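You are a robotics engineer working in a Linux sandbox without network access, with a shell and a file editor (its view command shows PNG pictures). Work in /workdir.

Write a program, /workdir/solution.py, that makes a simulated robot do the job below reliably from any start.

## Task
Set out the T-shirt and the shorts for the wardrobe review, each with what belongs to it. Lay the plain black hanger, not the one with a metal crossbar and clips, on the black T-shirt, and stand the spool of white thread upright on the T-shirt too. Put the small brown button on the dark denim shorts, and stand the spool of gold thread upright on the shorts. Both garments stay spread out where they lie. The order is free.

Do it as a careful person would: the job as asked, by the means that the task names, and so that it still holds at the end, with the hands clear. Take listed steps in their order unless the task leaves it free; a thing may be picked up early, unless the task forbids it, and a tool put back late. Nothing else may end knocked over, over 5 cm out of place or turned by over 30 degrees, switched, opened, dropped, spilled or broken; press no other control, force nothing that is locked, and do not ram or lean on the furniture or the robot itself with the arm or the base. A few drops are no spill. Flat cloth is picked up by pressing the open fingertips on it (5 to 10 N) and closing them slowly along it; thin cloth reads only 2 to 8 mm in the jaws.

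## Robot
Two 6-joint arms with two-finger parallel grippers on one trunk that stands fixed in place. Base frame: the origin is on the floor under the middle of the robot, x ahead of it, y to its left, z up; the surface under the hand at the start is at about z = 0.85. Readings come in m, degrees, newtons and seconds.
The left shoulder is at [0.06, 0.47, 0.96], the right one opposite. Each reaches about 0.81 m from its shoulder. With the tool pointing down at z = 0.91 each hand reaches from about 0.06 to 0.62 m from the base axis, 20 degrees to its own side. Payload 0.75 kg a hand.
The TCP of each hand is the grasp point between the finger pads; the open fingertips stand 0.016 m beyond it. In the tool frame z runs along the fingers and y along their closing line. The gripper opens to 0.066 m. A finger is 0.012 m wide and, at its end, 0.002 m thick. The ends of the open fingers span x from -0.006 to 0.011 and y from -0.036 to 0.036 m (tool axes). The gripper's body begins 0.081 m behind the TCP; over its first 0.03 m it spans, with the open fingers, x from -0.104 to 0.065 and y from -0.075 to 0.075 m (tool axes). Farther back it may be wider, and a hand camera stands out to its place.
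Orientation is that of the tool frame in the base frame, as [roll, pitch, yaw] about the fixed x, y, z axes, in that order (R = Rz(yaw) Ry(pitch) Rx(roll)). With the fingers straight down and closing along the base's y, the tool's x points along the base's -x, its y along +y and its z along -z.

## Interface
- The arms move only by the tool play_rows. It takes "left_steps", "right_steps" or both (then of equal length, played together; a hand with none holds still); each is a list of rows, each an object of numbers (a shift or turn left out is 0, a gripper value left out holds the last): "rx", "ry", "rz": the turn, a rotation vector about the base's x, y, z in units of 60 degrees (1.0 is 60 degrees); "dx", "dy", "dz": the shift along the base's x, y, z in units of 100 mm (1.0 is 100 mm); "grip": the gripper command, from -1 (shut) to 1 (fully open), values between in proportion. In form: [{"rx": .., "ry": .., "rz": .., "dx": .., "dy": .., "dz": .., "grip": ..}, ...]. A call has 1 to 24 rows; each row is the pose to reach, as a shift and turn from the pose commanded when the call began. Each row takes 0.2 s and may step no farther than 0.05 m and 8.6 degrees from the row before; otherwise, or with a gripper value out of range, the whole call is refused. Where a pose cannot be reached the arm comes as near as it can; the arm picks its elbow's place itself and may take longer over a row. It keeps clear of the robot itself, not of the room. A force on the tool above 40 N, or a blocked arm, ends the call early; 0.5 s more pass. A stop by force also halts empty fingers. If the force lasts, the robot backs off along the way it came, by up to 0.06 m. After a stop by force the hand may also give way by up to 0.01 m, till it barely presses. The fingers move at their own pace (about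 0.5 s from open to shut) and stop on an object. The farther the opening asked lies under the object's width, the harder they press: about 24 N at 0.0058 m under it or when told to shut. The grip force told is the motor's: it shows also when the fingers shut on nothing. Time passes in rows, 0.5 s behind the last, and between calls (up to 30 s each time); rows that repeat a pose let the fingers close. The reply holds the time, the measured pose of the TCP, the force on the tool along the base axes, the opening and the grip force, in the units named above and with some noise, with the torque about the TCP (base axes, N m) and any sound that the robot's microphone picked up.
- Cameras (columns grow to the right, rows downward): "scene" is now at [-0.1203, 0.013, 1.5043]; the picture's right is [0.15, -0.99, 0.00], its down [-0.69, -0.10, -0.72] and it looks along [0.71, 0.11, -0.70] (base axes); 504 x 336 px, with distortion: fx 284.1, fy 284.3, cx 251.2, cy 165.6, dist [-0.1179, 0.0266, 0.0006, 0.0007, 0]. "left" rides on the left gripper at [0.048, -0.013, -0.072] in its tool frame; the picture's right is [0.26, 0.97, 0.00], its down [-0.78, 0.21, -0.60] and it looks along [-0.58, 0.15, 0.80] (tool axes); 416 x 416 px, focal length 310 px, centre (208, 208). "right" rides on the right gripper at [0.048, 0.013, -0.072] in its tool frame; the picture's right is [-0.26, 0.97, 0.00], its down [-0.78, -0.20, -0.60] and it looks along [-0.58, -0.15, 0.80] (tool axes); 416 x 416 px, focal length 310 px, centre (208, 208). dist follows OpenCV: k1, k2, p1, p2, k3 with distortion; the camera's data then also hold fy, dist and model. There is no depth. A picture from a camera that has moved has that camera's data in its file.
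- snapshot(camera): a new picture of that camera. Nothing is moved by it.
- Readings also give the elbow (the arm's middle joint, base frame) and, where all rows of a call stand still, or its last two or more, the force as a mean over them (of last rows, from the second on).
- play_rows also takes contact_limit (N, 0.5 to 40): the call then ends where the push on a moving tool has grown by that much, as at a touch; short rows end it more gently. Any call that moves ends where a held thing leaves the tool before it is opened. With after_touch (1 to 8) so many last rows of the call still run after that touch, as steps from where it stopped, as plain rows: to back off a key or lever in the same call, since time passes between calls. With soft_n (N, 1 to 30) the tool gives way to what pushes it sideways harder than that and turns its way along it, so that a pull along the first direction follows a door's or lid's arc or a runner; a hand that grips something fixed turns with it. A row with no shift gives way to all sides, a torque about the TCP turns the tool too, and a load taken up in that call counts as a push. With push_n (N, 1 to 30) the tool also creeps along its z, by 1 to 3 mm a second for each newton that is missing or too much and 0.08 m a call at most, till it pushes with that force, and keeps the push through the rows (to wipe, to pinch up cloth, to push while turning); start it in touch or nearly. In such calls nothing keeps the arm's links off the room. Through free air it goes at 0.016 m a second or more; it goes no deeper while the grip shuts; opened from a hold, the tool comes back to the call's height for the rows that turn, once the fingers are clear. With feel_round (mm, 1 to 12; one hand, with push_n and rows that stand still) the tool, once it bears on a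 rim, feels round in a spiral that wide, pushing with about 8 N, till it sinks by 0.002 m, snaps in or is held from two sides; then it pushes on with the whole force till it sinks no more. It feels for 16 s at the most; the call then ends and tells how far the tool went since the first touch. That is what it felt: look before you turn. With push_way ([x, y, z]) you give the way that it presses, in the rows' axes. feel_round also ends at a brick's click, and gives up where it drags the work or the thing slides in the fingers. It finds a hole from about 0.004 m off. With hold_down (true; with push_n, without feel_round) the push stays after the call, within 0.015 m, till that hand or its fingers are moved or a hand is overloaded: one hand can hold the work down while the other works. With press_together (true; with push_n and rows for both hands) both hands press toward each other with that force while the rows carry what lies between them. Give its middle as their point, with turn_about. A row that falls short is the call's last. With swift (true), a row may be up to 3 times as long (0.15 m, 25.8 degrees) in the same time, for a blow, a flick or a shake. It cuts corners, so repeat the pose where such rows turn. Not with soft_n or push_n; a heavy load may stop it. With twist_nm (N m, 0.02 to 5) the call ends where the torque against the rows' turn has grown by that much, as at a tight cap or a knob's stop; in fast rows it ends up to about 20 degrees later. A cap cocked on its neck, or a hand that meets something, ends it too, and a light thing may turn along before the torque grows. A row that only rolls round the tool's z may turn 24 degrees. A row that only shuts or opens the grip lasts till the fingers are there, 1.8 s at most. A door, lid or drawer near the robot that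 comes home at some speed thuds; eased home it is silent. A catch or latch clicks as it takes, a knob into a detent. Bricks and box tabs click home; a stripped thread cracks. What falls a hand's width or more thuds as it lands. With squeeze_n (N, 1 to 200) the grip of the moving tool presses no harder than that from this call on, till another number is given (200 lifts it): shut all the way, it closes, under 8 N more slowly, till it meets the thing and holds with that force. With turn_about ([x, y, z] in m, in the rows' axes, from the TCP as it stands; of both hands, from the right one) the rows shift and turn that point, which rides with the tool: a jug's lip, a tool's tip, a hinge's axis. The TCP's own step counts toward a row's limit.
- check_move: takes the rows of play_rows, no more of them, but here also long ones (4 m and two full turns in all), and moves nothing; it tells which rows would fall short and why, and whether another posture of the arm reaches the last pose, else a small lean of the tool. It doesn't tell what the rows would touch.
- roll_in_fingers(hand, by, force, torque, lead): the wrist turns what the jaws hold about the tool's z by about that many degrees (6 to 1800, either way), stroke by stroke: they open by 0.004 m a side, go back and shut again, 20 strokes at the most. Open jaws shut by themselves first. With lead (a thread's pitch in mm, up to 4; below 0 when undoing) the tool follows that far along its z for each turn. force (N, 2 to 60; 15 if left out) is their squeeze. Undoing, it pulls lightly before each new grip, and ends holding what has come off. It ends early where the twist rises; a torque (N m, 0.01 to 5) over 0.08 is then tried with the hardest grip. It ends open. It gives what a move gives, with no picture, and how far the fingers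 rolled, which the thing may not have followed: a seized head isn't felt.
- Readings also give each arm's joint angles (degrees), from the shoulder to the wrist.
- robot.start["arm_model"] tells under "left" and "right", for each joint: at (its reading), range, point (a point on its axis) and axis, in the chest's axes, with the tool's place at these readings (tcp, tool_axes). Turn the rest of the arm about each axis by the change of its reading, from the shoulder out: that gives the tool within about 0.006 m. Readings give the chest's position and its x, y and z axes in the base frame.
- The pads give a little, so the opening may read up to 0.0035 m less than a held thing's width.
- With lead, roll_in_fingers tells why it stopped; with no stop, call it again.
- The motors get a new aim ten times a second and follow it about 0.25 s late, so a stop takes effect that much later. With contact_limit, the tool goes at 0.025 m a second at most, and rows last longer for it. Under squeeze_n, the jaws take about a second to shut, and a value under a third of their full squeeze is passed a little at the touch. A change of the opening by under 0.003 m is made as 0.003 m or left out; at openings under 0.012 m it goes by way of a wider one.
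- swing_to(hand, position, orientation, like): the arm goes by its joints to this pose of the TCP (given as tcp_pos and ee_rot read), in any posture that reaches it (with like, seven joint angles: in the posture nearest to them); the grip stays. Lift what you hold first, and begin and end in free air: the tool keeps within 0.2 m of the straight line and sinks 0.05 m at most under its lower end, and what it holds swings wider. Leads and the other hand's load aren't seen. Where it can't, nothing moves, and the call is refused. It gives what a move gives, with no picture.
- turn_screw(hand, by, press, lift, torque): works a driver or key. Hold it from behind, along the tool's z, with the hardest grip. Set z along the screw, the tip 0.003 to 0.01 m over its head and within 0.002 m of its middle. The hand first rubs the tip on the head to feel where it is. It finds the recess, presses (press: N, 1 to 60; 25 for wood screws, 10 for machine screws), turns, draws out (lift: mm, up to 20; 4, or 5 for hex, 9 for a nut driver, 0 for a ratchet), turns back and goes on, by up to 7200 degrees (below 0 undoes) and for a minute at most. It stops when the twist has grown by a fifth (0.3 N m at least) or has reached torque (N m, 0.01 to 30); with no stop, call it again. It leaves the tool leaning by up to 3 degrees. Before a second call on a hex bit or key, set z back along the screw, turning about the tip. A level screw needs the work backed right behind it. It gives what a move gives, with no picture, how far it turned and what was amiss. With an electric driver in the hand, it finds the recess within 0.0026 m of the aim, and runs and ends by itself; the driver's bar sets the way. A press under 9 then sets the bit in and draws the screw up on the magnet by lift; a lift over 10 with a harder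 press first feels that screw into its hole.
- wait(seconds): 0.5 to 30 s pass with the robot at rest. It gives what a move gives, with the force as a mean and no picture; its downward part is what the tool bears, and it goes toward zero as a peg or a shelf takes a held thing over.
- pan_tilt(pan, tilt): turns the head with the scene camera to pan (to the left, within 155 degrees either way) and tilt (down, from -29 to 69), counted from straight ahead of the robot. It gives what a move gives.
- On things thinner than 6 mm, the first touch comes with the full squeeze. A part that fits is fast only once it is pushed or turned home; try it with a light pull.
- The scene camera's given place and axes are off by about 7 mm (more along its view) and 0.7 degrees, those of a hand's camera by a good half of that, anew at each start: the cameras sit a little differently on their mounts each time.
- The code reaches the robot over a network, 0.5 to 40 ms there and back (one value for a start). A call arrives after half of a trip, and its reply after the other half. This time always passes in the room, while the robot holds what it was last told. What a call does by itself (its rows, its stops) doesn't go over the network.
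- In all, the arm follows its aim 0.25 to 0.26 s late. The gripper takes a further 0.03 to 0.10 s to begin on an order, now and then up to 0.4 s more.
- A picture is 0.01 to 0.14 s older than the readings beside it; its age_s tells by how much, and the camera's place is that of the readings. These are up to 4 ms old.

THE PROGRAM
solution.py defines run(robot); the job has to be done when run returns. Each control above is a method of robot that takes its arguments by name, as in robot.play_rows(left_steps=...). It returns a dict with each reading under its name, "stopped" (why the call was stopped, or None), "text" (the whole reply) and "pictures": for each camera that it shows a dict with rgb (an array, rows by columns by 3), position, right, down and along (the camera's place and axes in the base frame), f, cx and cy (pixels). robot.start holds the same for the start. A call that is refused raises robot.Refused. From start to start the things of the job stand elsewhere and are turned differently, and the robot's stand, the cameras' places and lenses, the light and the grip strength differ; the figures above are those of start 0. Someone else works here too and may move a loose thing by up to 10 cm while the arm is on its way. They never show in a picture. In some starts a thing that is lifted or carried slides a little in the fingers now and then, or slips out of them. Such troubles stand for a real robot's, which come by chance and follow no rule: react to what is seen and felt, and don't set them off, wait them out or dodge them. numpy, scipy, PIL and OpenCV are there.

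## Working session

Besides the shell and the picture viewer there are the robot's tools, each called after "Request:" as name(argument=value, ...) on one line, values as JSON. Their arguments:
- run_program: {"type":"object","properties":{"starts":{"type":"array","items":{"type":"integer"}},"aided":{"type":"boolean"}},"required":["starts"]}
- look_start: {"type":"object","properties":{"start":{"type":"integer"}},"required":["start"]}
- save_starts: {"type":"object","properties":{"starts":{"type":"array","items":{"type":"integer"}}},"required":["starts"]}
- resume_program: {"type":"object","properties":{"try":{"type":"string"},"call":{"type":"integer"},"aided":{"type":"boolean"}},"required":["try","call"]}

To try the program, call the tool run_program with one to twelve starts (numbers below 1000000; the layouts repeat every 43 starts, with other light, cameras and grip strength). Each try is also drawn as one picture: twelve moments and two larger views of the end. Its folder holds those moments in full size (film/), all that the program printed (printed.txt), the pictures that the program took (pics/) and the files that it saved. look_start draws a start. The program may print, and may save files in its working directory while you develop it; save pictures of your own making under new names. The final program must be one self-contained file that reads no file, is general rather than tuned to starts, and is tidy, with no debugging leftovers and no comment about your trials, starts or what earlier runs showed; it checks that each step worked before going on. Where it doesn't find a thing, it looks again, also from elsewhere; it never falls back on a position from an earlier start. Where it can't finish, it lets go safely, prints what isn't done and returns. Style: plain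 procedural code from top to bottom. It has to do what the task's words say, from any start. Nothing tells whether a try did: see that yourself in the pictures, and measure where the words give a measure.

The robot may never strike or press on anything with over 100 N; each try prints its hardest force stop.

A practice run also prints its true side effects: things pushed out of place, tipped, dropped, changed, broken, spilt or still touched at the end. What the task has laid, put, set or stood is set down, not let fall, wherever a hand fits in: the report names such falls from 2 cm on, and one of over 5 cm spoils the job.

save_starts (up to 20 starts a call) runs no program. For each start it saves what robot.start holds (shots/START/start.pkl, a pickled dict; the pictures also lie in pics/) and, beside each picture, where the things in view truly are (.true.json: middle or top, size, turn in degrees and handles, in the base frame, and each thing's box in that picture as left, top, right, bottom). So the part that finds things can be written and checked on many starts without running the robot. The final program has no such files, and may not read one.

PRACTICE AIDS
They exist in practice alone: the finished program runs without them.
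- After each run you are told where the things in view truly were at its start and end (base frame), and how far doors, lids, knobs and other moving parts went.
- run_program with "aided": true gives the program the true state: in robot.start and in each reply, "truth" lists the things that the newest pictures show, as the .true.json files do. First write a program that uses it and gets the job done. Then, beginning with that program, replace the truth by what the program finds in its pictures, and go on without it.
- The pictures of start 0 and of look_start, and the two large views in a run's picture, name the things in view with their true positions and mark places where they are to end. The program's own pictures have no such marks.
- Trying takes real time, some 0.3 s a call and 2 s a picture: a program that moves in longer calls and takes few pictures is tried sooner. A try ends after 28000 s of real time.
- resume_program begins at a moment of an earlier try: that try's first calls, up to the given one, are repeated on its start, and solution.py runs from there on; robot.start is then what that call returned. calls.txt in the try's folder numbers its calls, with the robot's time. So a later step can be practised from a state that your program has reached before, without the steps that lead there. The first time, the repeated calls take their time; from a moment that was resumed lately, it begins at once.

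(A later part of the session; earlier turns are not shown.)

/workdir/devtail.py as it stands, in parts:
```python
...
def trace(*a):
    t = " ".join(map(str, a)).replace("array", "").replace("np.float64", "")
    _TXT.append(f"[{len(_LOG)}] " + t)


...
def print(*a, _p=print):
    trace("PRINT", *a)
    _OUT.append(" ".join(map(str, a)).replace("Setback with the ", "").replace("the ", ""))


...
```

```bash
cd /workdir && cat devtail.py exp1.py build.sh tr.sh ed.py marks.py; ls runs
```

```text
# ---------------------------------------------------------------- development logger
import pickle as _pickle, traceback as _tb
_LOG, _TXT, _OUT, _print = [], [], [], print


def trace(*a):
    t = " ".join(map(str, a)).replace("array", "").replace("np.float64", "")
    _TXT.append(f"[{len(_LOG)}] " + t)


def mark(job, hand, tag):
    if "truth" not in job.robot.start:
        return trace("MARK", tag, tool_pose(job, hand)[0])
    r = job.robot.snapshot(camera=hand)
    p, axes = tool_pose(job, hand)
    held = [t for t in r.get("truth", []) if np.linalg.norm(p - t["centre"]) < (0.2 if "hanger" in t["name"] else 0.04) and "shorts" not in t["name"] and "black" not in t["name"]]
    trace("MARK", tag, p, [(((t["centre"] - p) * 1000).round(1), t["tilt"], t["foot_top_z"]) for t in held])


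def print(*a, _p=print):
    trace("PRINT", *a)
    _OUT.append(" ".join(map(str, a)).replace("Setback with the ", "").replace("the ", ""))


class _Logger:
    def __init__(self, robot):
        self._r, self.start, self.Refused = robot, robot.start, robot.Refused
        _LOG.append(("start", {}, robot.start))

    def __getattr__(self, name):
        def call(**kw):
            r = getattr(self._r, name)(**kw)
            _LOG.append((name, kw, r))
            return r
        return call


_run = run


def run(robot):
    try:
        _run(_Logger(robot))
    except Exception:
        print(_tb.format_exc()[-600:])
    finally:
        _print(" | ".join(f"{t} x{_OUT.count(t)}" for t in dict.fromkeys(_OUT)))
        _pickle.dump(_LOG, open("log.pkl", "wb"))
        open("trace.txt", "w").write("\n".join(_TXT) + "\n")

VARIANTS = [(None, 200), (0, 200), (None, 14), (24, 200)] * 2
def _run(robot):
    global deliver, hanger_tilt
    job = SimpleNamespace(robot=robot, now=robot.wait(seconds=0.5), wood={}, garments={}, things={}, load=None, parked=set(),
                          mount={hand: SimpleNamespace(lit=0, offset=np.zeros(3), quality=0) for hand in SHOULDER})
    job.things = survey(job)
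    hand, plain = "right", hanger_tilt
    def tr():
        T = {t["name"]: t for t in robot.snapshot(camera=hand)["truth"]}
        g = T["T-shirt hanger"]
        out.append(f"{g['tilt']}/{1000 * (g['centre'] - tool_pose(job, hand)[0])[2]:.0f}")
    def shake(job, **kw):
        load = job.load
        out.append(f"t{load.tilt:.0f} F{job.now[hand + '_grasp_force']:.0f} w{load.opening*1000:.1f}")
        tr()
        move(job, hand, load.place + 0.04 * UP, load.heading, load.tilt, within=0.006, pace=0.015)
        tr()
        for i in range(8):
            move(job, hand, load.place + 0.04 * UP + [0, -0.08 * (i % 2 == 0), 0], load.heading, load.tilt, within=0.012, pace=0.02)
            if i % 4 == 3: tr()
        set_down(job)
    deliver = shake
    for tilt, squeeze in VARIANTS:
        out = []
        hanger_tilt = plain if tilt is None else lambda *a: tilt
        try:
            hanger = inspect(job, "hanger")
            job.now = robot.play_rows(right_steps=[make_row()], squeeze_n=squeeze)
            move_hanger(job, hanger)
        except Setback as e:
            out.append(str(e)[33:60])
            recover(job)
        _print(" ".join(out))
#!/bin/bash
cd /workdir && cat core.py devtail.py > solution.py && python3 -c "import solution"
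#!/bin/bash
# tr.sh run from to
awk -v a=${2:-0} -v b=${3:-9999} '{n=substr($1,2)+0; if(n>=a&&n<=b)print}' /workdir/runs/$1/trace.txt | sed 's/  */ /g; s/[()]//g; s/np.True_/T/g' | cut -c1-${4:-150}
s=open('/workdir/core.py').read()
def rep(a,b,n=1):
    global s
    assert s.count(a)>=1,a
    s=s.replace(a,b) if n==0 else s.replace(a,b,n)
def between(a,b,new):
    global s
    i=s.index(a); j=s.index(b,i) if b else len(s)
    s=s[:i]+new+s[j:]
def save(): open('/workdir/core.py','w').write(s)
import re,sys
for run in sys.argv[1:]:
    out=[];cur=''
    for l in open(f'runs/{run}/trace.txt'):
        l=re.sub(r'[()\[\],]',' ',l); w=l.split()
        if 'MARK' in w:
            k=w.index('MARK'); nums=[x for x in w[k+1:] if re.match(r'^-?\d',x)]
            if w[k+1]=='closed':
                if cur: out.append(cur)
                cur=f"{w[k+2][:4]} w{float(nums[0])*1000:.0f}"; nums=nums[1:]
            if len(nums)>=9: cur+=f" {w[k+1][:2]}({float(nums[3]):.0f},{float(nums[4]):.0f},{float(nums[5]):.0f} t{nums[6]} f{(float(nums[7])-.85)*1000:.0f})"
        elif 'PRINT' in w and 'Done.' not in w: cur+=' !'+('left' if 'left the tool' in l else ' '.join(w[-4:]))
    print(run); print('\n'.join('  '+o for o in out+[cur]))
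002_start1
003_start0
004_start0
005_start1
005_start11
005_start2
005_start4
005_start7
005_start8
006_start0
007_start0
008_start0
009_start1
009_start10
009_start2
009_start8
010_start1
010_start10
010_start3
010_start5
010_start6
010_start8
011_start6
012_start6
013_start6
014_start1
014_start3
014_start6
014_start8
015_start1
015_start3
015_start5
015_start8
016_start3
017_start3
018_start3
019_start3
```

```bash
cd /workdir && cat showlog.py; cat runs/019_start3/printed.txt | cut -c1-300; python3 showlog.py 019_start3 385 426 | cut -c1-220
```

```text
import pickle,sys,numpy as np
L=pickle.load(open(f'runs/{sys.argv[1]}/log.pkl','rb')); a,b=int(sys.argv[2]),int(sys.argv[3])
for i in range(a,min(b,len(L))):
    n,kw,r=L[i]
    if n!='play_rows': print(i,n,kw); continue
    h=[k for k in kw if k.endswith('steps')][0][:-6]; row=kw[h+'_steps'][-1]
    print(i,h[0],len(kw[h+'_steps']),'cmd',[round(row.get(k,0)*100,1) for k in('dx','dy','dz')],round(row['grip'],2) if 'grip' in row else '',r[h+'_tcp_pos'],'F',r[h+'_contact_force'],r.get(h+'_mean force',''),r[h+'_width'],r['stopped'] or '')
t13 F33 w15.2 91/-13 91/-13 91/-13 91/-13
t1 F34 w15.2 91/-11 91/-11 91/-11 91/-11
t15 F12 w15.5 90/-13 91/-13 90/-13 90/-13
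t25 F33 w15.2 90/-13 91/-14 90/-13 90/-17
t19 F33 w15.2 91/-13 e held thing left the tool;
t0 F33 w15.2 90/-11 90/-11 89/-12 89/-11
s place
t25 F33 w15.2 91/-13 90/-14 90/-13 91/-14
While getting clear: right hand does not get to its place x1
385 r 6 cmd [-0.3, 79.9, -6.2]  [0.4639, -0.0416, 0.9222] F [-11.6, -14.8, -2.5]  0.0152 
386 r 2 cmd [-0.8, 7.4, -17.3]  [0.4638, -0.039, 0.9147] F [-7.8, -8.8, -0.4]  0.0152 
387 r 5 cmd [-0.7, -75.2, -9.8]  [0.458, -0.1126, 0.886] F [20.3, 18.8, -1.7]  0.0152 
388 r 2 cmd [5.1, -1.6, 18.9]  [0.4631, -0.1152, 0.9023] F [6.1, 5.9, -6.0]  0.0152 
389 r 6 cmd [0.0, 81.0, 2.6]  [0.4667, -0.042, 0.9235] F [-9.6, -12.0, -0.5]  0.0152 
390 r 3 cmd [-3.6, 7.8, -18.6]  [0.4654, -0.0429, 0.9175] F [-1.2, -2.9, 0.8]  0.0152 
391 r 2 cmd [-2.3, 8.7, -12.6]  [0.4644, -0.0393, 0.9158] F [-0.5, -0.3, 2.0]  0.0152 
392 r 2 cmd [-1.3, 5.1, -10.9]  [0.4637, -0.0388, 0.9149] F [-4.2, -5.4, 0.4]  0.0152 
393 snapshot {'camera': 'right'}
394 r 5 cmd [-0.6, -75.4, -10.0]  [0.4574, -0.1124, 0.8865] F [21.6, 19.5, -1.1]  0.0149 
395 r 2 cmd [5.7, -1.8, 18.4]  [0.4639, -0.1145, 0.9037] F [17.3, 16.7, -1.7]  0.0149 
396 r 6 cmd [-0.8, 80.3, 1.2]  [0.465, -0.0424, 0.9215] F [-9.4, -11.9, 0.0]  0.0149 
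397 r 2 cmd [-1.9, 8.2, -16.6]  [0.4639, -0.0401, 0.9155] F [-5.5, -6.9, 2.2]  0.0149 
398 r 2 cmd [-0.8, 5.9, -10.6]  [0.4637, -0.0399, 0.915] F [-3.7, -5.6, 2.3]  0.0149 
399 r 5 cmd [-0.6, -74.3, -10.1]  [0.4602, -0.1133, 0.8843] F [20.1, 16.7, -3.6]  0.0149 
400 r 3 cmd [2.9, -0.9, 20.6]  [0.4621, -0.1134, 0.9034] F [12.2, 11.4, -4.6]  0.0149 
401 r 5 cmd [1.0, 79.2, 1.5]  [0.4655, -0.0425, 0.923] F [-4.7, -6.7, 1.2]  0.0149 
402 r 3 cmd [-2.4, 8.3, -18.1]  [0.4657, -0.0416, 0.922] F [-6.0, -7.8, 0.5]  0.0149 
403 r 2 cmd [-2.6, 7.4, -17.1]  [0.4637, -0.0413, 0.9143] F [-1.2, -4.0, 1.1]  0.0149 
404 snapshot {'camera': 'right'}
405 r 2 cmd [0.0, 0.0, -2.0]  [0.4641, -0.0404, 0.9156] F [0.8, 0.0, 2.1]  0.0149 
406 r 2 cmd [-0.0, -0.0, -2.0]  [0.4635, -0.04, 0.9135] F [-7.9, -8.8, 0.3]  0.0149 
407 r 2 cmd [0.0, -0.0, -2.0]  [0.4631, -0.0405, 0.9033] F [7.5, 7.3, 0.5]  0.0149 
408 r 2 cmd [0.2, -0.3, -2.0]  [0.4627, -0.041, 0.8931] F [13.9, 13.6, 0.0]  0.0149 
409 r 2 cmd [0.4, -0.1, -2.0]  [0.4621, -0.0415, 0.8865] F [17.6, 18.2, -1.7]  0.0149 
410 r 2 cmd [0.6, 0.1, -2.0]  [0.462, -0.0416, 0.881] F [21.2, 21.8, -1.4]  0.0149 
411 r 2 cmd [0.7, 0.1, -2.0]  [0.4621, -0.0414, 0.8794] F [20.8, 21.9, -1.9]  0.0149 
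412 r 2 cmd [0.6, 0.0, -2.0]  [0.4622, -0.0414, 0.8769] F [20.9, 23.1, -1.1]  0.0149 
413 r 2 cmd [0.6, 0.0, -2.0]  [0.4637, -0.0396, 0.8848] F [12.1, 12.7, 0.1]  0.0149 
414 snapshot {'camera': 'right'}
415 r 8 cmd [0, 0, 0] -0.05 [0.4637, -0.0402, 0.8826] F [-0.5, -0.9, -3.9] [7.36, 8.15, -2.36] 0.031 
416 r 6 cmd [0.1, 0.0, 60.0]  [0.4638, -0.04, 0.9106] F [-1.6, -1.2, 0.9]  0.031 
417 r 4 cmd [0.0, -0.2, 32.0]  [0.4635, -0.0403, 0.9103] F [5.2, 5.8, 1.6]  0.031 
418 r 4 cmd [0.3, 0.1, 32.3]  [0.462, -0.0419, 0.9017] F [12.6, 13.8, -1.0]  0.031 
419 r 4 cmd [1.8, 1.7, 40.9]  [0.4619, -0.0419, 0.9147] F [-0.2, -0.9, -3.0]  0.031 
420 r 6 cmd [-0.1, -0.2, 60.0]  [0.4617, -0.0423, 0.9153] F [1.3, 2.0, -3.9]  0.031 
421 r 5 cmd [0.1, 0.2, 59.4]  [0.4593, -0.0448, 0.9149] F [3.1, 3.5, -6.0]  0.031 
422 r 5 cmd [2.5, 2.7, 59.8]  [0.4584, -0.0453, 0.9197] F [4.1, 4.4, -5.5]  0.031 
423 r 5 cmd [3.4, 3.2, 55.0]  [0.4586, -0.0456, 0.9258] F [4.4, 4.2, -6.2]  0.031 
424 r 3 cmd [0, 0, 0] 1.0 [0.4584, -0.0459, 0.9278] F [3.8, 4.5, -6.2] [3.44, 4.24, -5.89] 0.066 
425 r 5 cmd [-41.1, -43.7, 72.2]  [0.4203, -0.0857, 1.0065] F [22.0, 23.2, 6.5]  0.066 
```

```bash
cd /workdir && python3 -c "
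import pickle,numpy as np
L=pickle.load(open('runs/019_start3/log.pkl','rb'))
for i in (380,385,387,389,394,401,405,408,412,416,417,418,419,421,423,425):
    n,kw,r=L[i]
    print(i,r['right_tcp_pos'],r['right_ee_rot'],r['right_joint angles'],[round(v,2) for v in kw['right_steps'][-1].values()] if 'right_steps' in kw else '')
print(L[417][2]['text'][:900])
print({k:[(j['range']) for j in v['joints']] if 'joints' in v else v for k,v in L[0][2].get('arm_model',{}).items()})
"
```

```text
380 [0.4579, -0.0349, 0.8832] [179.0, -0.4, -83.6] [47.5, 66.1, 0.0, 13.2, 0.3, 101.8, -48.9] [0.04, -0.0, 0.19, 0.0, -0.01, -0.01]
385 [0.4639, -0.0416, 0.9222] [-178.6, 1.1, -84.0] [46.7, 59.9, 0.0, 18.0, -0.2, 100.3, -49.3] [-0.0, 0.8, -0.06, -0.01, 0.0, 0.0]
387 [0.458, -0.1126, 0.886] [178.3, -1.2, -83.9] [41.9, 42.7, 0.0, 57.7, 0.0, 81.7, -54.2] [-0.01, -0.75, -0.1, -0.02, 0.02, 0.0]
389 [0.4667, -0.042, 0.9235] [-178.3, 1.3, -83.5] [46.5, 60.8, 0.0, 16.0, -0.1, 101.1, -50.1] [0.0, 0.81, 0.03, 0.0, -0.01, 0.0]
394 [0.4574, -0.1124, 0.8865] [178.3, -0.8, -83.9] [41.9, 42.4, 0.0, 58.2, 0.3, 81.2, -54.3] [-0.01, -0.75, -0.1, -0.02, 0.02, -0.0]
401 [0.4655, -0.0425, 0.923] [-178.7, 1.1, -83.9] [46.5, 62.2, 0.0, 13.2, 0.0, 102.9, -49.6] [0.01, 0.79, 0.02, 0.0, 0.0, -0.0]
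405 [0.4641, -0.0404, 0.9156] [-179.2, 0.9, -84.0] [46.7, 63.4, 0.0, 12.4, 0.1, 103.1, -49.3] [0.0, 0.0, -0.02, 0.0, 0.0, 0.0]
408 [0.4627, -0.041, 0.8931] [179.6, -0.1, -84.1] [46.8, 62.3, 0.0, 19.0, 0.1, 99.2, -49.2] [0.0, -0.0, -0.02, 0.0, 0.0, 0.0]
412 [0.4622, -0.0414, 0.8769] [179.0, -0.6, -84.1] [46.8, 62.3, 0.0, 22.0, 0.1, 96.9, -49.2] [0.01, 0.0, -0.02, 0.0, 0.0, 0.0]
416 [0.4638, -0.04, 0.9106] [-179.4, 0.7, -84.0] [46.8, 63.8, 0.0, 12.4, 0.1, 102.9, -49.2] [0.0, 0.0, 0.6, 0.0, -0.0, -0.0]
417 [0.4635, -0.0403, 0.9103] [-179.4, 0.7, -84.0] [46.8, 62.0, 0.0, 16.2, 0.1, 101.0, -49.2] [0.0, -0.0, 0.32, -0.01, 0.01, -0.0]
418 [0.462, -0.0419, 0.9017] [179.8, 0.0, -84.1] [46.8, 62.1, 0.0, 17.6, 0.1, 100.5, -49.2] [0.0, 0.0, 0.32, -0.01, 0.01, -0.0]
419 [0.4619, -0.0419, 0.9147] [-179.7, 0.4, -84.0] [46.8, 62.7, 0.0, 14.0, 0.1, 103.0, -49.2] [0.02, 0.02, 0.41, 0.0, -0.0, -0.0]
421 [0.4593, -0.0448, 0.9149] [179.5, -0.3, -84.0] [46.8, 62.3, 0.0, 14.5, 0.1, 103.8, -49.2] [0.0, 0.0, 0.59, 0.0, 0.0, -0.0]
423 [0.4586, -0.0456, 0.9258] [179.9, 0.0, -84.0] [46.8, 61.6, 0.0, 13.8, 0.0, 104.7, -49.2] [0.03, 0.03, 0.55, 0.01, -0.01, -0.0]
425 [0.4203, -0.0857, 1.0065] [-179.8, 0.3, -84.1] [46.8, 37.2, 0.0, 44.4, 0.1, 98.0, -49.1] [-0.41, -0.44, 0.72, 0.0, -0.0, 0.0]
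time: 444.1
left_tcp_pos: [0.2736, 0.6834, 1.0892]
left_ee_rot: [180.0, -0.3, -135.1]
left_contact_force: [0.4, -0.7, 0.4]
left_moment: [0.0, 0.0, -0.01]
left_width: 0.066
left_grasp_force: 0.1
left_joint angles: [-45.0, -10.5, 0.0, 96.1, 0.0, 94.7, -0.1]
left_elbow: [0.0631, 0.4729, 1.2661]
right_tcp_pos: [0.4635, -0.0403, 0.9103]
right_ee_rot: [-179.4, 0.7, -84.0]
right_contact_force: [5.2, 5.8, 1.6]
right_moment: [-0.16, 0.1, 0.0]
right_width: 0.031
right_grasp_force: 0.0
right_joint angles: [46.8, 62.0, 0.0, 16.2, 0.1, 101.0, -49.2]
right_elbow: [0.261, -0.2569, 1.0479]
right hand out of reach, approached as far as the arm can: row 1 (row 1: the arm is stretched; short by 0.008 m and 1.0 degrees)
right joints allow a turn about the tool's z of: [220.0, -120.0]
chest position: [0.0001, 0.0, 0.96]
chest axes: [[1.0, 0.0, 0.0], [0.0, 1.0, 0.0], [0.0, 0.0, 1.0]]
head pan, tilt: [-22.0, 4
{'left': {'at': [40.03, 5.27, 0.0, 86.76, -0.03, 88.76, 39.9], 'range': [[-175.0, 175.0], [-104.0, 70.0], [0.0, 0.0], [2.0, 178.0], [-175.0, 175.0], [-105.0, 126.0], [-175.0, 175.0]], 'point': [[0.06, 0.47, -0.048], [0.06, 0.47, 0.0], [0.06, 0.47, 0.0], [0.1265, 0.4141, 0.2933], [0.2795, 0.2856, 0.2862], [0.3561, 0.2213, 0.2827], [0.355, 0.2223, 0.1779]], 'axis': [[0.0, 0.0, -1.0], [0.6432, 0.7657, 0.0], [0.0, 0.0, 0.0], [0.6432, 0.7657, 0.0], [-0.7652, 0.6428, 0.0354], [0.6432, 0.7657, 0.0006], [0.0102, -0.0093, 0.9999]], 'slides': [False, False, False, False, False, False, False], 'tcp': [0.3541, 0.2232, 0.0829], 'tool_axes': [[-1.0, 0.0015, 0.0094], [0.0016, 1.0, 0.0093], [-0.0094, 0.0093, -0.9999]]}, 'right': {'at': [53.62, 25.45, 0.0, 57.52, -0.04, 97.74, 53.54], 'range': [[-175.0, 175.0], [-104.0, 70.0], [0.0, 0.0], [2.0, 178.0], [-175.0, 175.0], [-105.0, 126.0], [-175.0, 175.0]],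 'point': [[0.06, -0.47, -0.0481], [0.06, -0.47, 0.0], [0.06, -0.47, 0.0], [0.1684, -0.3229, 0.2453], [0.2861, -0.1631, 0.2697], [0.345, -0.0832, 0.282], [0.3443, -0.0843, 0.1772]], 'axis': [[0.0, 0.0, 1.0], [-0.8051, 0.5932, 0.0], [0.0, 0.0, 0.0], [-0.8051, 0.5932, 0.0], [0.5887, 0.799, 0.1223], [-0.805, 0.5933, -0.0006], [-0.007, -0.0105, -0.9999]], 'slides': [False, False, False, False, False, False, False], 'tcp': [0.3437, -0.0853, 0.0822], 'tool_axes': [[-1.0, -0.0004, 0.0062], [-0.0005, 0.9999, -0.0105], [-0.0062, -0.0105, -0.9999]]}}
```

```bash
cd /workdir && sed -i 's/^VARIANTS = .*/VARIANTS = [(24, 200), (24, 14)] * 4/' exp1.py && python3 - <<'E'
s=open('exp1.py').read()
s=s.replace("hanger_tilt = plain if tilt is None else lambda *a: tilt","hanger_tilt = plain if tilt is None else lambda *a: max(tilt, plain(*a) or 46)")
open('exp1.py','w').write(s)
E
cat core.py devtail.py exp1.py > solution.py && python3 -c "import solution"
```

```text
(no output)
```

Request:
run_program(starts=[1,5,3], aided=true)

```text
start 1: the program ran to its end; ended at 536 s after 502 calls; force stops 0; side effects: none; picture: runs/020_start1/film.png
truly, at the start (base frame, m): T-shirt hanger middle [0.466, -0.01, 0.854], turned -90.0 degrees; black T-shirt middle [0.548, -0.47, 0.852], its own corners (two of the hem, then the upper outer ends) [[0.26, -0.235, 0.852], [0.26, -0.705, 0.852], [0.727, -0.78, 0.851], [0.728, -0.161, 0.851]], the middle of its top edge [0.812, -0.47, 0.852], 100% lying open; thread spool middle [0.658, -0.055, 0.871], turned -38.0 degrees; button middle [0.418, 0.287, 0.852], turned -98.0 degrees; denim shorts middle [0.649, 0.35, 0.853], its own corners (two of the hem, then the upper outer ends) [[0.463, 0.613, 0.852], [0.463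, 0.087, 0.852], [0.837, 0.151, 0.855], [0.837, 0.547, 0.859]], the middle of its top edge [0.838, 0.35, 0.852], 100% lying open; gold topstitching thread middle [0.259, 0.459, 0.871], turned 5.0 degrees
truly, at the end (base frame, m): T-shirt hanger middle [0.424, -0.07, 0.854], turned -94.0 degrees; black T-shirt middle [0.548, -0.47, 0.852], its own corners (two of the hem, then the upper outer ends) [[0.262, -0.236, 0.852], [0.26, -0.704, 0.852], [0.727, -0.78, 0.851], [0.728, -0.161, 0.851]], the middle of its top edge [0.812, -0.47, 0.852], 100% lying open; thread spool middle [0.658, -0.055, 0.871], turned -38.0 degrees; button middle [0.418, 0.287, 0.852], turned -98.0 degrees; denim shorts middle [0.649, 0.35, 0.853], its own corners (two of the hem, then the upper outer ends) [[0.463, 0.613, 0.852], [0.463, 0.087, 0.852], [0.837, 0.151, 0.855], [0.837, 0.547, 0.859]], the middle of its top edge [0.838, 0.35, 0.852], 100% lying open; gold topstitching thread middle [0.259, 0.459, 0.871], turned 5.0 degrees
t24 F33 w15.0 90/-12 90/-12 90/-12 88/-17
t25 F12 w15.5 90/-12 90/-12 89/-12 85/-17
t24 F33 w15.0 90/-12 90/-12 e held thing left the tool;
t25 F12 w15.5 90/-12 89/-11 87/-15 87/-15
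t24 F32 w15.0 90/-12 89/-11 89/-12 89/-12
t24 F13 w15.5 90/-12 89/-12 89/-12 87/-14
t24 F33 w15.0 90/-12 88/-16 e held thing left the tool;

start 5: the program ran to its end; ended at 568 s after 535 calls; force stops 0; side effects: none; picture: runs/020_start5/film.png
truly, at the start (base frame, m): T-shirt hanger middle [0.466, -0.01, 0.854], turned -90.0 degrees; black T-shirt middle [0.548, -0.47, 0.852], its own corners (two of the hem, then the upper outer ends) [[0.26, -0.235, 0.852], [0.26, -0.705, 0.852], [0.728, -0.78, 0.851], [0.728, -0.161, 0.851]], the middle of its top edge [0.812, -0.47, 0.852], 100% lying open; thread spool middle [0.641, 0.046, 0.871], turned 17.0 degrees; button middle [0.296, 0.465, 0.852], turned 106.0 degrees; denim shorts middle [0.649, 0.35, 0.853], its own corners (two of the hem, then the upper outer ends) [[0.463, 0.613, 0.852], [0.463, 0.087, 0.852], [0.837, 0.151, 0.855], [0.837, 0.548, 0.859]], the middle of its top edge [0.837, 0.35, 0.852], 100% lying open; gold topstitching thread middle [0.441, 0.348, 0.871], turned -77.0 degrees
truly, at the end (base frame, m): T-shirt hanger middle [0.485, 0.009, 0.854], turned -91.0 degrees; black T-shirt middle [0.548, -0.47, 0.852], its own corners (two of the hem, then the upper outer ends) [[0.26, -0.235, 0.852], [0.26, -0.705, 0.852], [0.728, -0.78, 0.851], [0.728, -0.161, 0.851]], the middle of its top edge [0.812, -0.47, 0.852], 100% lying open; thread spool middle [0.641, 0.046, 0.871], turned 17.0 degrees; button middle [0.296, 0.465, 0.852], turned 106.0 degrees; denim shorts middle [0.649, 0.35, 0.853], its own corners (two of the hem, then the upper outer ends) [[0.463, 0.613, 0.852], [0.463, 0.087, 0.852], [0.837, 0.15, 0.853], [0.837, 0.549, 0.857]], the middle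 of its top edge [0.837, 0.35, 0.852], 100% lying open; gold topstitching thread middle [0.441, 0.348, 0.871], turned -77.0 degrees
t25 F31 w15.2 90/-15 90/-16 90/-15 90/-15
t25 F12 w15.5 90/-15 90/-15 90/-15 90/-15
t26 F31 w15.2 90/-15 90/-15 90/-15 90/-15
t28 F12 w15.5 90/-15 90/-15 90/-15 90/-15
t28 F31 w15.2 90/-15 90/-15 90/-15 90/-15
t30 F11 w15.5 90/-15 90/-15 89/-15 90/-15

start 3: the program ran to its end; ended at 638 s after 599 calls; force stops 0; side effects: none; picture: runs/020_start3/film.png
truly, at the start (base frame, m): T-shirt hanger middle [0.466, -0.06, 0.854], turned -90.0 degrees; black T-shirt middle [0.548, -0.52, 0.852], its own corners (two of the hem, then the upper outer ends) [[0.26, -0.285, 0.852], [0.26, -0.755, 0.852], [0.728, -0.83, 0.851], [0.728, -0.211, 0.851]], the middle of its top edge [0.812, -0.52, 0.852], 100% lying open; thread spool middle [0.702, -0.116, 0.871], turned -119.0 degrees; button middle [0.298, 0.391, 0.852], turned -5.0 degrees; denim shorts middle [0.649, 0.3, 0.853], its own corners (two of the hem, then the upper outer ends) [[0.463, 0.563, 0.852], [0.463, 0.037, 0.852], [0.837, 0.101, 0.855], [0.837, 0.498, 0.859]], the middle of its top edge [0.837, 0.3, 0.852], 100% lying open; gold topstitching thread middle [0.378, 0.396, 0.871], turned 100.0 degrees
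truly, at the end (base frame, m): T-shirt hanger middle [0.452, -0.037, 0.854], turned -86.0 degrees; black T-shirt middle [0.548, -0.52, 0.852], its own corners (two of the hem, then the upper outer ends) [[0.26, -0.285, 0.852], [0.26, -0.755, 0.852], [0.728, -0.83, 0.851], [0.728, -0.211, 0.851]], the middle of its top edge [0.812, -0.52, 0.852], 100% lying open; thread spool middle [0.702, -0.116, 0.871], turned -119.0 degrees; button middle [0.298, 0.391, 0.852], turned -5.0 degrees; denim shorts middle [0.649, 0.3, 0.853], its own corners (two of the hem, then the upper outer ends) [[0.463, 0.563, 0.852], [0.463, 0.037, 0.852], [0.837, 0.101, 0.855], [0.837, 0.498, 0.859]], the middle of its top edge [0.837, 0.3, 0.852], 100% lying open; gold topstitching thread middle [0.378, 0.396, 0.871], turned 100.0 degrees
t25 F33 w15.2 91/-13 91/-14 91/-17 91/-16
t25 F13 w15.5 90/-14 90/-14 90/-14 91/-13
t25 F31 w15.2 91/-13 90/-14 90/-14 90/-13
t25 F12 w15.5 90/-13 90/-13 88/-17 e held thing left the tool;
t24 F33 w15.2 90/-13 91/-14 90/-17 90/-18
t24 F12 w15.5 90/-13 90/-13 90/-14 88/-17
t25 F33 w15.2 91/-13 91/-13 91/-13 90/-14
t25 F13 w15.5 90/-13 91/-13 89/-17 88/-17
```

```bash
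cd /workdir && cat > exp2.py <<'E'

_plain_in_place, _plain_set_out, _left = in_place, set_out, {}
def set_out(job, name):
    global in_place
    _left.setdefault(name, 2 if name in ("hanger", "button") else 1)
    def in_place(job, thing):
        ok = _plain_in_place(job, thing)
        if ok and _left[name]:
            _left[name] -= 1
            trace("REPICK", name)
            return False
        return ok
    try:
        return _plain_set_out(job, name)
    finally:
        in_place = _plain_in_place
E
cat core.py devtail.py exp2.py > solution.py && python3 -c "import solution"
```

```text
(no output)
```

Request:
run_program(starts=[1,5,6,8], aided=true)

```text
start 1: the program ran to its end; ended at 561 s after 466 calls; force stops 0; side effects: none; picture: runs/021_start1/film.png
truly, at the start (base frame, m): T-shirt hanger middle [0.466, -0.01, 0.854], turned -90.0 degrees; black T-shirt middle [0.548, -0.47, 0.852], its own corners (two of the hem, then the upper outer ends) [[0.26, -0.235, 0.852], [0.26, -0.705, 0.852], [0.727, -0.78, 0.851], [0.728, -0.161, 0.851]], the middle of its top edge [0.812, -0.47, 0.852], 100% lying open; thread spool middle [0.658, -0.055, 0.871], turned -38.0 degrees; button middle [0.418, 0.287, 0.852], turned -98.0 degrees; denim shorts middle [0.649, 0.35, 0.853], its own corners (two of the hem, then the upper outer ends) [[0.463, 0.613, 0.852], [0.463, 0.087, 0.852], [0.837, 0.151, 0.855], [0.837, 0.547, 0.859]], the middle of its top edge [0.838, 0.35, 0.852], 100% lying open; gold topstitching thread middle [0.259, 0.459, 0.871], turned 5.0 degrees
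truly, at the end (base frame, m): T-shirt hanger middle [0.565, -0.488, 0.858], turned -152.0 degrees; black T-shirt middle [0.547, -0.47, 0.852], its own corners (two of the hem, then the upper outer ends) [[0.26, -0.235, 0.852], [0.26, -0.704, 0.852], [0.727, -0.778, 0.851], [0.728, -0.161, 0.851]], the middle of its top edge [0.81, -0.471, 0.852], 100% lying open; thread spool middle [0.693, 0.017, 0.871], turned -32.0 degrees; button middle [0.571, 0.262, 0.857], turned -93.0 degrees; denim shorts middle [0.649, 0.351, 0.853], its own corners (two of the hem, then the upper outer ends) [[0.463, 0.613, 0.852], [0.464, 0.089, 0.852], [0.836, 0.15, 0.853], [0.837, 0.549, 0.856]], the middle of its top edge [0.838, 0.35, 0.852], 100% lying open; gold topstitching thread middle [0.608, 0.426, 0.876], turned 3.0 degrees
white spool: white spool is not where it was x1 | white spool: white spool is out of reach x19 | white spool: left hand does not get to its place x1 | Not done: white spool x1

start 5: the program ran to its end; ended at 550 s after 487 calls; force stops 1, the hardest at 44 N; side effects: none; picture: runs/021_start5/film.png
truly, at the start (base frame, m): T-shirt hanger middle [0.466, -0.01, 0.854], turned -90.0 degrees; black T-shirt middle [0.548, -0.47, 0.852], its own corners (two of the hem, then the upper outer ends) [[0.26, -0.235, 0.852], [0.26, -0.705, 0.852], [0.728, -0.78, 0.851], [0.728, -0.161, 0.851]], the middle of its top edge [0.812, -0.47, 0.852], 100% lying open; thread spool middle [0.641, 0.046, 0.871], turned 17.0 degrees; button middle [0.296, 0.465, 0.852], turned 106.0 degrees; denim shorts middle [0.649, 0.35, 0.853], its own corners (two of the hem, then the upper outer ends) [[0.463, 0.613, 0.852], [0.463, 0.087,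 0.852], [0.837, 0.151, 0.855], [0.837, 0.548, 0.859]], the middle of its top edge [0.837, 0.35, 0.852], 100% lying open; gold topstitching thread middle [0.441, 0.348, 0.871], turned -77.0 degrees
truly, at the end (base frame, m): T-shirt hanger middle [0.585, -0.536, 0.858], turned -148.0 degrees; black T-shirt middle [0.548, -0.468, 0.852], its own corners (two of the hem, then the upper outer ends) [[0.26, -0.235, 0.852], [0.264, -0.704, 0.852], [0.722, -0.775, 0.851], [0.728, -0.161, 0.851]], the middle of its top edge [0.811, -0.47, 0.852], 100% lying open; thread spool middle [0.458, -0.379, 0.875], turned -28.0 degrees; button middle [0.564, 0.246, 0.857], turned 84.0 degrees; denim shorts middle [0.647, 0.35, 0.853], its own corners (two of the hem, then the upper outer ends) [[0.463, 0.614, 0.852], [0.46, 0.089, 0.852], [0.833, 0.15, 0.852], [0.837, 0.548, 0.857]], the middle of its top edge [0.836, 0.349, 0.852], 100% lying open; gold topstitching thread middle [0.613, 0.44, 0.876], turned -61.0 degrees
Done. x1

start 6: the program ran to its end; ended at 515 s after 451 calls; force stops 1, the hardest at 40 N; side effects: none; picture: runs/021_start6/film.png
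truly, at the start (base frame, m): T-shirt hanger middle [0.466, -0.11, 0.854], turned -90.0 degrees; black T-shirt middle [0.548, -0.57, 0.852], its own corners (two of the hem, then the upper outer ends) [[0.26, -0.335, 0.852], [0.26, -0.805, 0.852], [0.728, -0.88, 0.851], [0.728, -0.261, 0.851]], the middle of its top edge [0.812, -0.57, 0.852], 100% lying open; thread spool middle [0.643, -0.168, 0.871], turned -57.0 degrees; button middle [0.352, 0.14, 0.852], turned -114.0 degrees; denim shorts middle [0.649, 0.25, 0.853], its own corners (two of the hem, then the upper outer ends) [[0.463, 0.513, 0.852], [0.463, -0.013, 0.852], [0.837, 0.051, 0.855], [0.837, 0.448, 0.859]], the middle of its top edge [0.837, 0.25, 0.852], 100% lying open; gold topstitching thread middle [0.328, 0.236, 0.871], turned -107.0 degrees
truly, at the end (base frame, m): T-shirt hanger middle [0.558, -0.588, 0.858], turned -144.0 degrees; black T-shirt middle [0.54, -0.561, 0.852], its own corners (two of the hem, then the upper outer ends) [[0.253, -0.327, 0.852], [0.255, -0.795, 0.852], [0.717, -0.871, 0.851], [0.722, -0.256, 0.851]], the middle of its top edge [0.803, -0.562, 0.852], 100% lying open; thread spool middle [0.364, -0.445, 0.875], turned -83.0 degrees; button middle [0.517, 0.157, 0.857], turned -148.0 degrees; denim shorts middle [0.647, 0.251, 0.853], its own corners (two of the hem, then the upper outer ends) [[0.458, 0.512, 0.852], [0.463, -0.014, 0.852], [0.837, 0.053, 0.853], [0.833, 0.452, 0.856]], the middle of its top edge [0.835, 0.253, 0.852], 100% lying open; gold topstitching thread middle [0.596, 0.345, 0.876], turned -81.0 degrees
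white spool: white spool is not where it was x1 | button: button is not in fingers x1 | Done. x1

start 8: the program ran to its end; ended at 583 s after 502 calls; force stops 1, the hardest at 46 N; side effects: none; picture: runs/021_start8/film.png
truly, at the start (base frame, m): T-shirt hanger middle [0.466, -0.01, 0.854], turned -90.0 degrees; black T-shirt middle [0.548, -0.47, 0.852], its own corners (two of the hem, then the upper outer ends) [[0.26, -0.235, 0.852], [0.26, -0.705, 0.852], [0.728, -0.78, 0.851], [0.728, -0.161, 0.851]], the middle of its top edge [0.812, -0.47, 0.852], 100% lying open; thread spool middle [0.635, 0.058, 0.871], turned 75.0 degrees; button middle [0.409, 0.386, 0.852], turned -48.0 degrees; denim shorts middle [0.649, 0.35, 0.853], its own corners (two of the hem, then the upper outer ends) [[0.463, 0.613, 0.852], [0.463, 0.087, 0.852], [0.837, 0.151, 0.855], [0.837, 0.548, 0.859]], the middle of its top edge [0.837, 0.35, 0.852], 100% lying open; gold topstitching thread middle [0.28, 0.323, 0.871], turned -5.0 degrees
truly, at the end (base frame, m): T-shirt hanger middle [0.603, -0.536, 0.858], turned -148.0 degrees; black T-shirt middle [0.549, -0.467, 0.852], its own corners (two of the hem, then the upper outer ends) [[0.26, -0.237, 0.852], [0.268, -0.705, 0.852], [0.724, -0.774, 0.851], [0.728, -0.161, 0.851]], the middle of its top edge [0.812, -0.466, 0.852], 100% lying open; thread spool middle [0.46, -0.373, 0.875], turned 29.0 degrees; button middle [0.565, 0.263, 0.857], turned -68.0 degrees; denim shorts middle [0.648, 0.351, 0.853], its own corners (two of the hem, then the upper outer ends) [[0.463, 0.614, 0.852], [0.461, 0.089, 0.852], [0.834, 0.15, 0.852], [0.837, 0.548, 0.857]], the middle of its top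 edge [0.836, 0.349, 0.852], 100% lying open; gold topstitching thread middle [0.615, 0.454, 0.876], turned 35.0 degrees
button: something is in way under hand x1 | button: button is not in fingers x1 | Done. x1
```

```bash
cd /workdir; python3 marks.py 021_start1 021_start5 021_start6 021_start8
```

```text
021_start1
  hang w15 cl(-3,19,-12 t90 f0) ca(13,5,-11 t89 f42) re(12,5,-12 t88 f2)
  hang w15 cl(6,4,-13 t90 f4) ca(5,3,-13 t90 f41) re(6,3,-13 t88 f2)
  hang w15 cl(7,4,-14 t90 f4) ca(7,4,-14 t90 f33) re(8,4,-14 t89 f2) !not where it was !is out of reach
  whit w21 cl(-10,1,-12 t0 f0) !get to its place re(-9,1,-12 t2 f12) !is out of reach !is out of reach !is out of reach !is out of reach
  gold w24 cl(-3,2,-8 t1 f0) ca(-2,1,-13 t3 f21) re(-2,0,-13 t2 f3)
  gold w24 cl(-3,-0,-8 t0 f4) ca(-3,0,-8 t1 f22) re(-3,0,-8 t0 f6)
  butt w20 cl(-6,4,-15 t0 f0) ca(-5,2,-15 t1 f26) re(-5,3,-15 t1 f9)
  butt w20 cl(-6,2,-15 t3 f3) ca(-6,2,-14 t2 f24) re(-5,2,-15 t2 f7)
  butt w20 cl(-6,3,-16 t0 f5) ca(-6,3,-16 t0 f28) re(-6,3,-17 t1 f7) !is out of reach !is out of reach !is out of reach !is out of reach !is out of reach !is out of reach !is out of reach !is out of reach !is out of reach !is out of reach !is out of reach !is out of reach !is out of reach !is out of reach !Not done: white spool
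021_start5
  hang w15 cl(1,9,-15 t90 f0) ca(13,10,-15 t91 f35) re(12,10,-14 t90 f11)
  hang w15 cl(3,5,-14 t90 f3) ca(3,5,-14 t90 f36) re(3,5,-14 t89 f2)
  hang w15 cl(4,4,-12 t90 f3) ca(4,5,-13 t90 f30) re(4,5,-13 t89 f2)
  whit w23 cl(-5,-2,-12 t0 f0) ca(-5,-1,-14 t0 f26) re(-6,-2,-13 t3 f0)
  whit w24 cl(-1,-9,-12 t0 f0) ca(-5,-3,-12 t1 f30) re(-4,-3,-11 t2 f9)
  whit w24 cl(-4,-2,-9 t0 f4) ca(-3,-2,-9 t0 f27) re(-3,-2,-9 t2 f6)
  gold w24 cl(-1,1,-8 t0 f0) ca(-1,0,-7 t0 f29) re(-1,-1,-8 t1 f9)
  gold w24 cl(-2,-0,-11 t0 f4) ca(-2,0,-11 t0 f26) re(-2,-0,-11 t0 f7)
  butt w20 cl(-6,1,-15 t0 f0) ca(-3,2,-15 t1 f27) re(-4,2,-15 t1 f8)
  butt w20 cl(-8,4,-16 t0 f3) ca(-8,4,-16 t0 f25) re(-8,4,-17 t2 f6)
  butt w20 cl(-5,2,-16 t0 f4) ca(-5,3,-16 t1 f23) re(-4,2,-16 t1 f7)
021_start6
  hang w15 cl(0,15,-15 t90 f0) ca(5,3,-14 t86 f31) re(5,3,-14 t86 f2)
  hang w15 cl(4,4,-14 t90 f4) ca(4,3,-14 t90 f30) re(6,3,-14 t87 f2)
  hang w15 cl(5,4,-13 t90 f4) ca(5,4,-14 t89 f37) re(6,4,-14 t87 f2) !not where it was
  whit w25 cl(-4,6,-7 t3 f0) ca(-3,2,-5 t2 f31) re(-3,3,-6 t3 f12)
  whit w25 cl(-2,-1,-8 t1 f4) ca(-1,-1,-8 t2 f28) re(-1,-1,-8 t2 f7)
  gold w24 cl(-4,2,-5 t2 f0) ca(-3,1,-5 t3 f26) re(-3,2,-5 t3 f8)
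  gold w24 cl(-3,1,-8 t1 f5) ca(-2,1,-8 t1 f29) re(-2,1,-8 t2 f7)
  butt w21 cl(-6,6,-14 t0 f0) ca(-6,0,-14 t2 f24) re(-6,1,-14 t2 f7)
  butt w0 cl(-20,1,-16 t0 f5) !not in the fingers
  butt w20 cl(-11,1,-15 t1 f4) ca(-10,7,-14 t1 f27) re(-10,7,-14 t2 f8)
021_start8
  hang w15 cl(-2,16,-12 t90 f0) ca(12,6,-16 t87 f23) re(13,6,-16 t88 f2)
  hang w15 cl(5,4,-12 t90 f3) ca(5,5,-13 t90 f38) re(6,3,-13 t89 f2)
  hang w15 cl(8,6,-12 t90 f4) ca(8,6,-12 t90 f29) re(8,6,-12 t88 f2)
  whit w24 cl(-8,-13,-4 t1 f0) ca(-9,-11,-5 t1 f28) re(-12,-12,-5 t2 f0)
  whit w24 cl(-4,-0,-9 t0 f0) ca(-4,-0,-12 t3 f25) re(-3,0,-13 t1 f3)
  whit w24 cl(-2,0,-8 t0 f3) ca(-3,0,-8 t1 f26) re(-3,1,-8 t2 f6)
  gold w25 cl(6,3,-6 t3 f0) ca(-1,-1,-4 t5 f27) re(-0,-2,-5 t5 f8)
  gold w26 cl(-2,-1,-7 t0 f5) ca(-2,-1,-7 t0 f26) re(-2,-2,-7 t1 f9) !way under the hand
  butt w20 cl(-4,4,-15 t0 f0) ca(-5,2,-15 t2 f26) re(-5,2,-16 t2 f7)
  butt w0 cl(-10,13,-16 t11 f3) !not in the fingers
  butt w20 cl(-7,3,-14 t7 f4) ca(-7,3,-14 t8 f23) re(-7,3,-14 t7 f8)
```

```bash
cd /workdir && grep -n "white\|whit" runs/021_start1/trace.txt | head -14 | sed 's/  */ /g; s/[()]//g' | cut -c1-170; python3 - <<'E'
import json,glob,numpy as np
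out=[]
for s in range(20):
    for f in glob.glob(f'shots/{s}/pics/*scene*.true.json')+glob.glob(f'shots/{s}/*scene*.true.json'):
        T=json.load(open(f)); T=T if isinstance(T,list) else T.get('things',T)
        for t in T:
            if t['name']=='thread spool':
                c=np.array(t.get('centre',t.get('middle')))[:2]
                out.append((s,c.round(3).tolist(),round(min(np.linalg.norm(c-[.06,y]) for y in(.47,-.47)),3)))
print(out)
E
```

```text
1:[9] survey {'hanger': [ 0.451, -0. , 0.854], 0.88, True, 'gold spool': [0.246, 0.468, 0.871], 0.79, True, 'white spool': [ 0.625, -0.043, 0.871], 0.83, True, 'button': 
37:[176] seen white spool [ 0.6592, -0.0588, 0.8632], [-0. , 0.04, 1. ], 0.95 1.0
38:[178] seen white spool [0.678 , 0.0065, 0.863 ], [-0.04, 0.04, 1. ], 0.89 1.0
39:[178] PRINT Setback with the white spool: the white spool is not where it was
40:[183] seen white spool [0.6869, 0.0182, 0.8613], [-0.01, 0.03, 1. ], 0.95 1.0
41:[183] PRINT Setback with the white spool: the white spool is out of reach
42:[190] seen white spool [0.6886, 0.0204, 0.8727], [0.01, 0.05, 1. ], 0.92 0.96
43:[192] seen white spool [0.7081, 0.0138, 0.8707], [0.01, 0.01, 1. ], 0.85 0.96
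44:[198] MARK closed white spool 0.021 [0.696 0.0221 0.883 ] [[-10. , 0.9, -12. ], 0, [0.85, 0.892]]
45:[202] PRINT Setback with the white spool: the left hand does not get to its place
47:[236] seen white spool [0.6924, 0.0119, 0.8621], [0.01, 0.05, 1. ], 0.96 1.0
48:[236] PRINT Setback with the white spool: the white spool is out of reach
49:[238] seen white spool [0.6943, 0.0133, 0.8616], [-0.03, 0.02, 1. ], 0.95 1.0
50:[238] PRINT Setback with the white spool: the white spool is out of reach
[(0, [0.661, -0.1], np.float64(0.706)), (1, [0.658, -0.055], np.float64(0.728)), (2, [0.705, -0.122], np.float64(0.733)), (3, [0.702, -0.116], np.float64(0.733)), (4, [0.652, -0.125], np.float64(0.685)), (5, [0.641, 0.046], np.float64(0.719)), (6, [0.643, -0.168], np.float64(0.657)), (7, [0.654, -0.051], np.float64(0.727)), (8, [0.635, 0.058], np.float64(0.707)), (9, [0.629, 0.037], np.float64(0.715)), (10, [0.727, -0.099], np.float64(0.763)), (11, [0.64, -0.148], np.float64(0.663)), (12, [0.621, 0.005], np.float64(0.729)), (13, [0.648, -0.107], np.float64(0.691)), (14, [0.643, -0.139], np.float64(0.67)), (15, [0.714, -0.214], np.float64(0.702)), (16, [0.696, -0.09], np.float64(0.741)), (17, [0.634, -0.165], np.float64(0.65)), (18, [0.673, -0.178], np.float64(0.679)), (19, [0.622, -0.08], np.float64(0.684))]
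```

```bash
cd /workdir && python3 showlog.py 021_start1 184 232 | cut -c1-150 | awk 'NR<=24 || NR>44'; python3 -c "
import pickle,numpy as np
L=pickle.load(open('runs/021_start1/log.pkl','rb'))
for i in (191,193,195,197,199,201,202):
    n,kw,r=L[i]
    print(i,r['left_tcp_pos'],r['left_ee_rot'],r['left_joint angles'],[l for l in r['text'].split('\n') if 'reach' in l or 'short' in l])
"
```

```text
184 r 3 cmd [-1.6, -1.2, 30.3]  [0.589, -0.0612, 1.0001] F [0.2, -0.5, -8.7]  0.066 
185 r 23 cmd [-312.7, -506.5, 65.9]  [0.2753, -0.568, 1.0993] F [0.7, 1.4, -7.9]  0.066 
186 r 12 cmd [-112.7, -183.9, -9.3]  [0.1613, -0.7498, 1.0935] F [-3.1, 9.6, -6.6]  0.066 
187 l 23 cmd [303.9, -555.4, -132.2]  [0.5726, 0.1323, 0.9509] F [-14.1, 10.8, -1.2]  0.066 
188 l 4 cmd [31.2, -54.2, -5.9]  [0.6053, 0.0779, 0.9442] F [-19.1, 13.8, -2.8]  0.066 
189 snapshot {'camera': 'left'}
190 l 6 cmd [43.8, -29.2, -56.4]  [0.6476, 0.0457, 0.8882] F [-4.3, 2.6, 4.2]  0.066 
191 snapshot {'camera': 'left'}
192 l 6 cmd [60.5, -31.9, -4.5]  [0.6949, 0.0217, 0.882] F [-24.3, 16.4, 3.4]  0.066 
193 l 3 cmd [13.2, -7.9, 1.7]  [0.695, 0.0217, 0.8822] F [-23.9, 16.4, 2.3]  0.066 
194 l 3 cmd [13.1, -7.9, 1.5]  [0.6951, 0.0217, 0.8823] F [-21.1, 15.0, 2.9]  0.066 
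195 l 3 cmd [13.0, -7.9, 1.4]  [0.6958, 0.0219, 0.883] F [-8.3, 5.4, 3.8]  0.066 
196 l 8 cmd [0, 0, 0] -1.0 [0.696, 0.0221, 0.883] F [-8.4, 3.7, 4.4] [-15.48, 10.27, 3.43] 0.021 
197 snapshot {'camera': 'left'}
198 l 3 cmd [0.0, 0.0, 28.0]  [0.6959, 0.0228, 0.8997] F [-15.9, 10.8, -1.4]  0.021 
199 l 2 cmd [0.1, -0.7, 11.3]  [0.6971, 0.0214, 0.9203] F [-16.5, 11.3, 2.0]  0.021 
200 l 2 cmd [-1.1, 0.7, -9.3]  [0.6941, 0.0251, 0.8827] F [28.1, -19.0, -6.4]  0.021 
201 l 3 cmd [1.9, -3.0, 28.3]  [0.6984, 0.0197, 0.9401] F [-13.4, 9.9, 1.7]  0.021 
202 l 2 cmd [0.0, 0.0, -2.0]  [0.6986, 0.0195, 0.94] F [2.7, -2.0, 3.4]  0.021 
203 l 2 cmd [-0.0, 0.0, -2.0]  [0.6986, 0.0194, 0.9396] F [-3.1, 1.3, 4.7]  0.021 
204 l 2 cmd [-0.0, 0.0, -2.0]  [0.6972, 0.0206, 0.9146] F [16.5, -11.8, -2.1]  0.021 
205 l 2 cmd [0.5, -0.4, -2.0]  [0.6986, 0.02, 0.9307] F [3.0, -1.5, 3.1]  0.021 
206 l 2 cmd [-0.0, -0.0, -2.0]  [0.6988, 0.0199, 0.9278] F [5.8, -2.9, 2.8]  0.021 
207 l 2 cmd [-0.0, -0.0, -2.0]  [0.699, 0.0196, 0.9254] F [6.5, -3.0, 2.3]  0.021 
228 l 3 cmd [0.5, -0.4, 27.5]  [0.6732, 0.0367, 0.9404] F [15.4, -9.9, -5.4]  0.0367 
229 l 3 cmd [0, 0, 0] 1.0 [0.674, 0.0364, 0.9442] F [26.1, -18.5, -2.6] [22.81, -16.22, -3.42] 0.0658 
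230 l 3 cmd [-12.3, 8.7, 55.8]  [0.665, 0.0435, 1.0048] F [23.0, -15.7, -1.1]  0.0658 
231 l 23 cmd [-320.1, 520.4, 69.4]  [0.3431, 0.5643, 1.1024] F [1.1, -0.8, -7.5]  0.0658 Traceback (most recent call last):
  File "<string>", line 6, in <module>
    print(i,r['left_tcp_pos'],r['left_ee_rot'],r['left_joint angles'],[l for l in r['text'].split('\n') if 'reach' in l or 'short' in l])
            ~^^^^^^^^^^^^^^^^
KeyError: 'left_tcp_pos'
```

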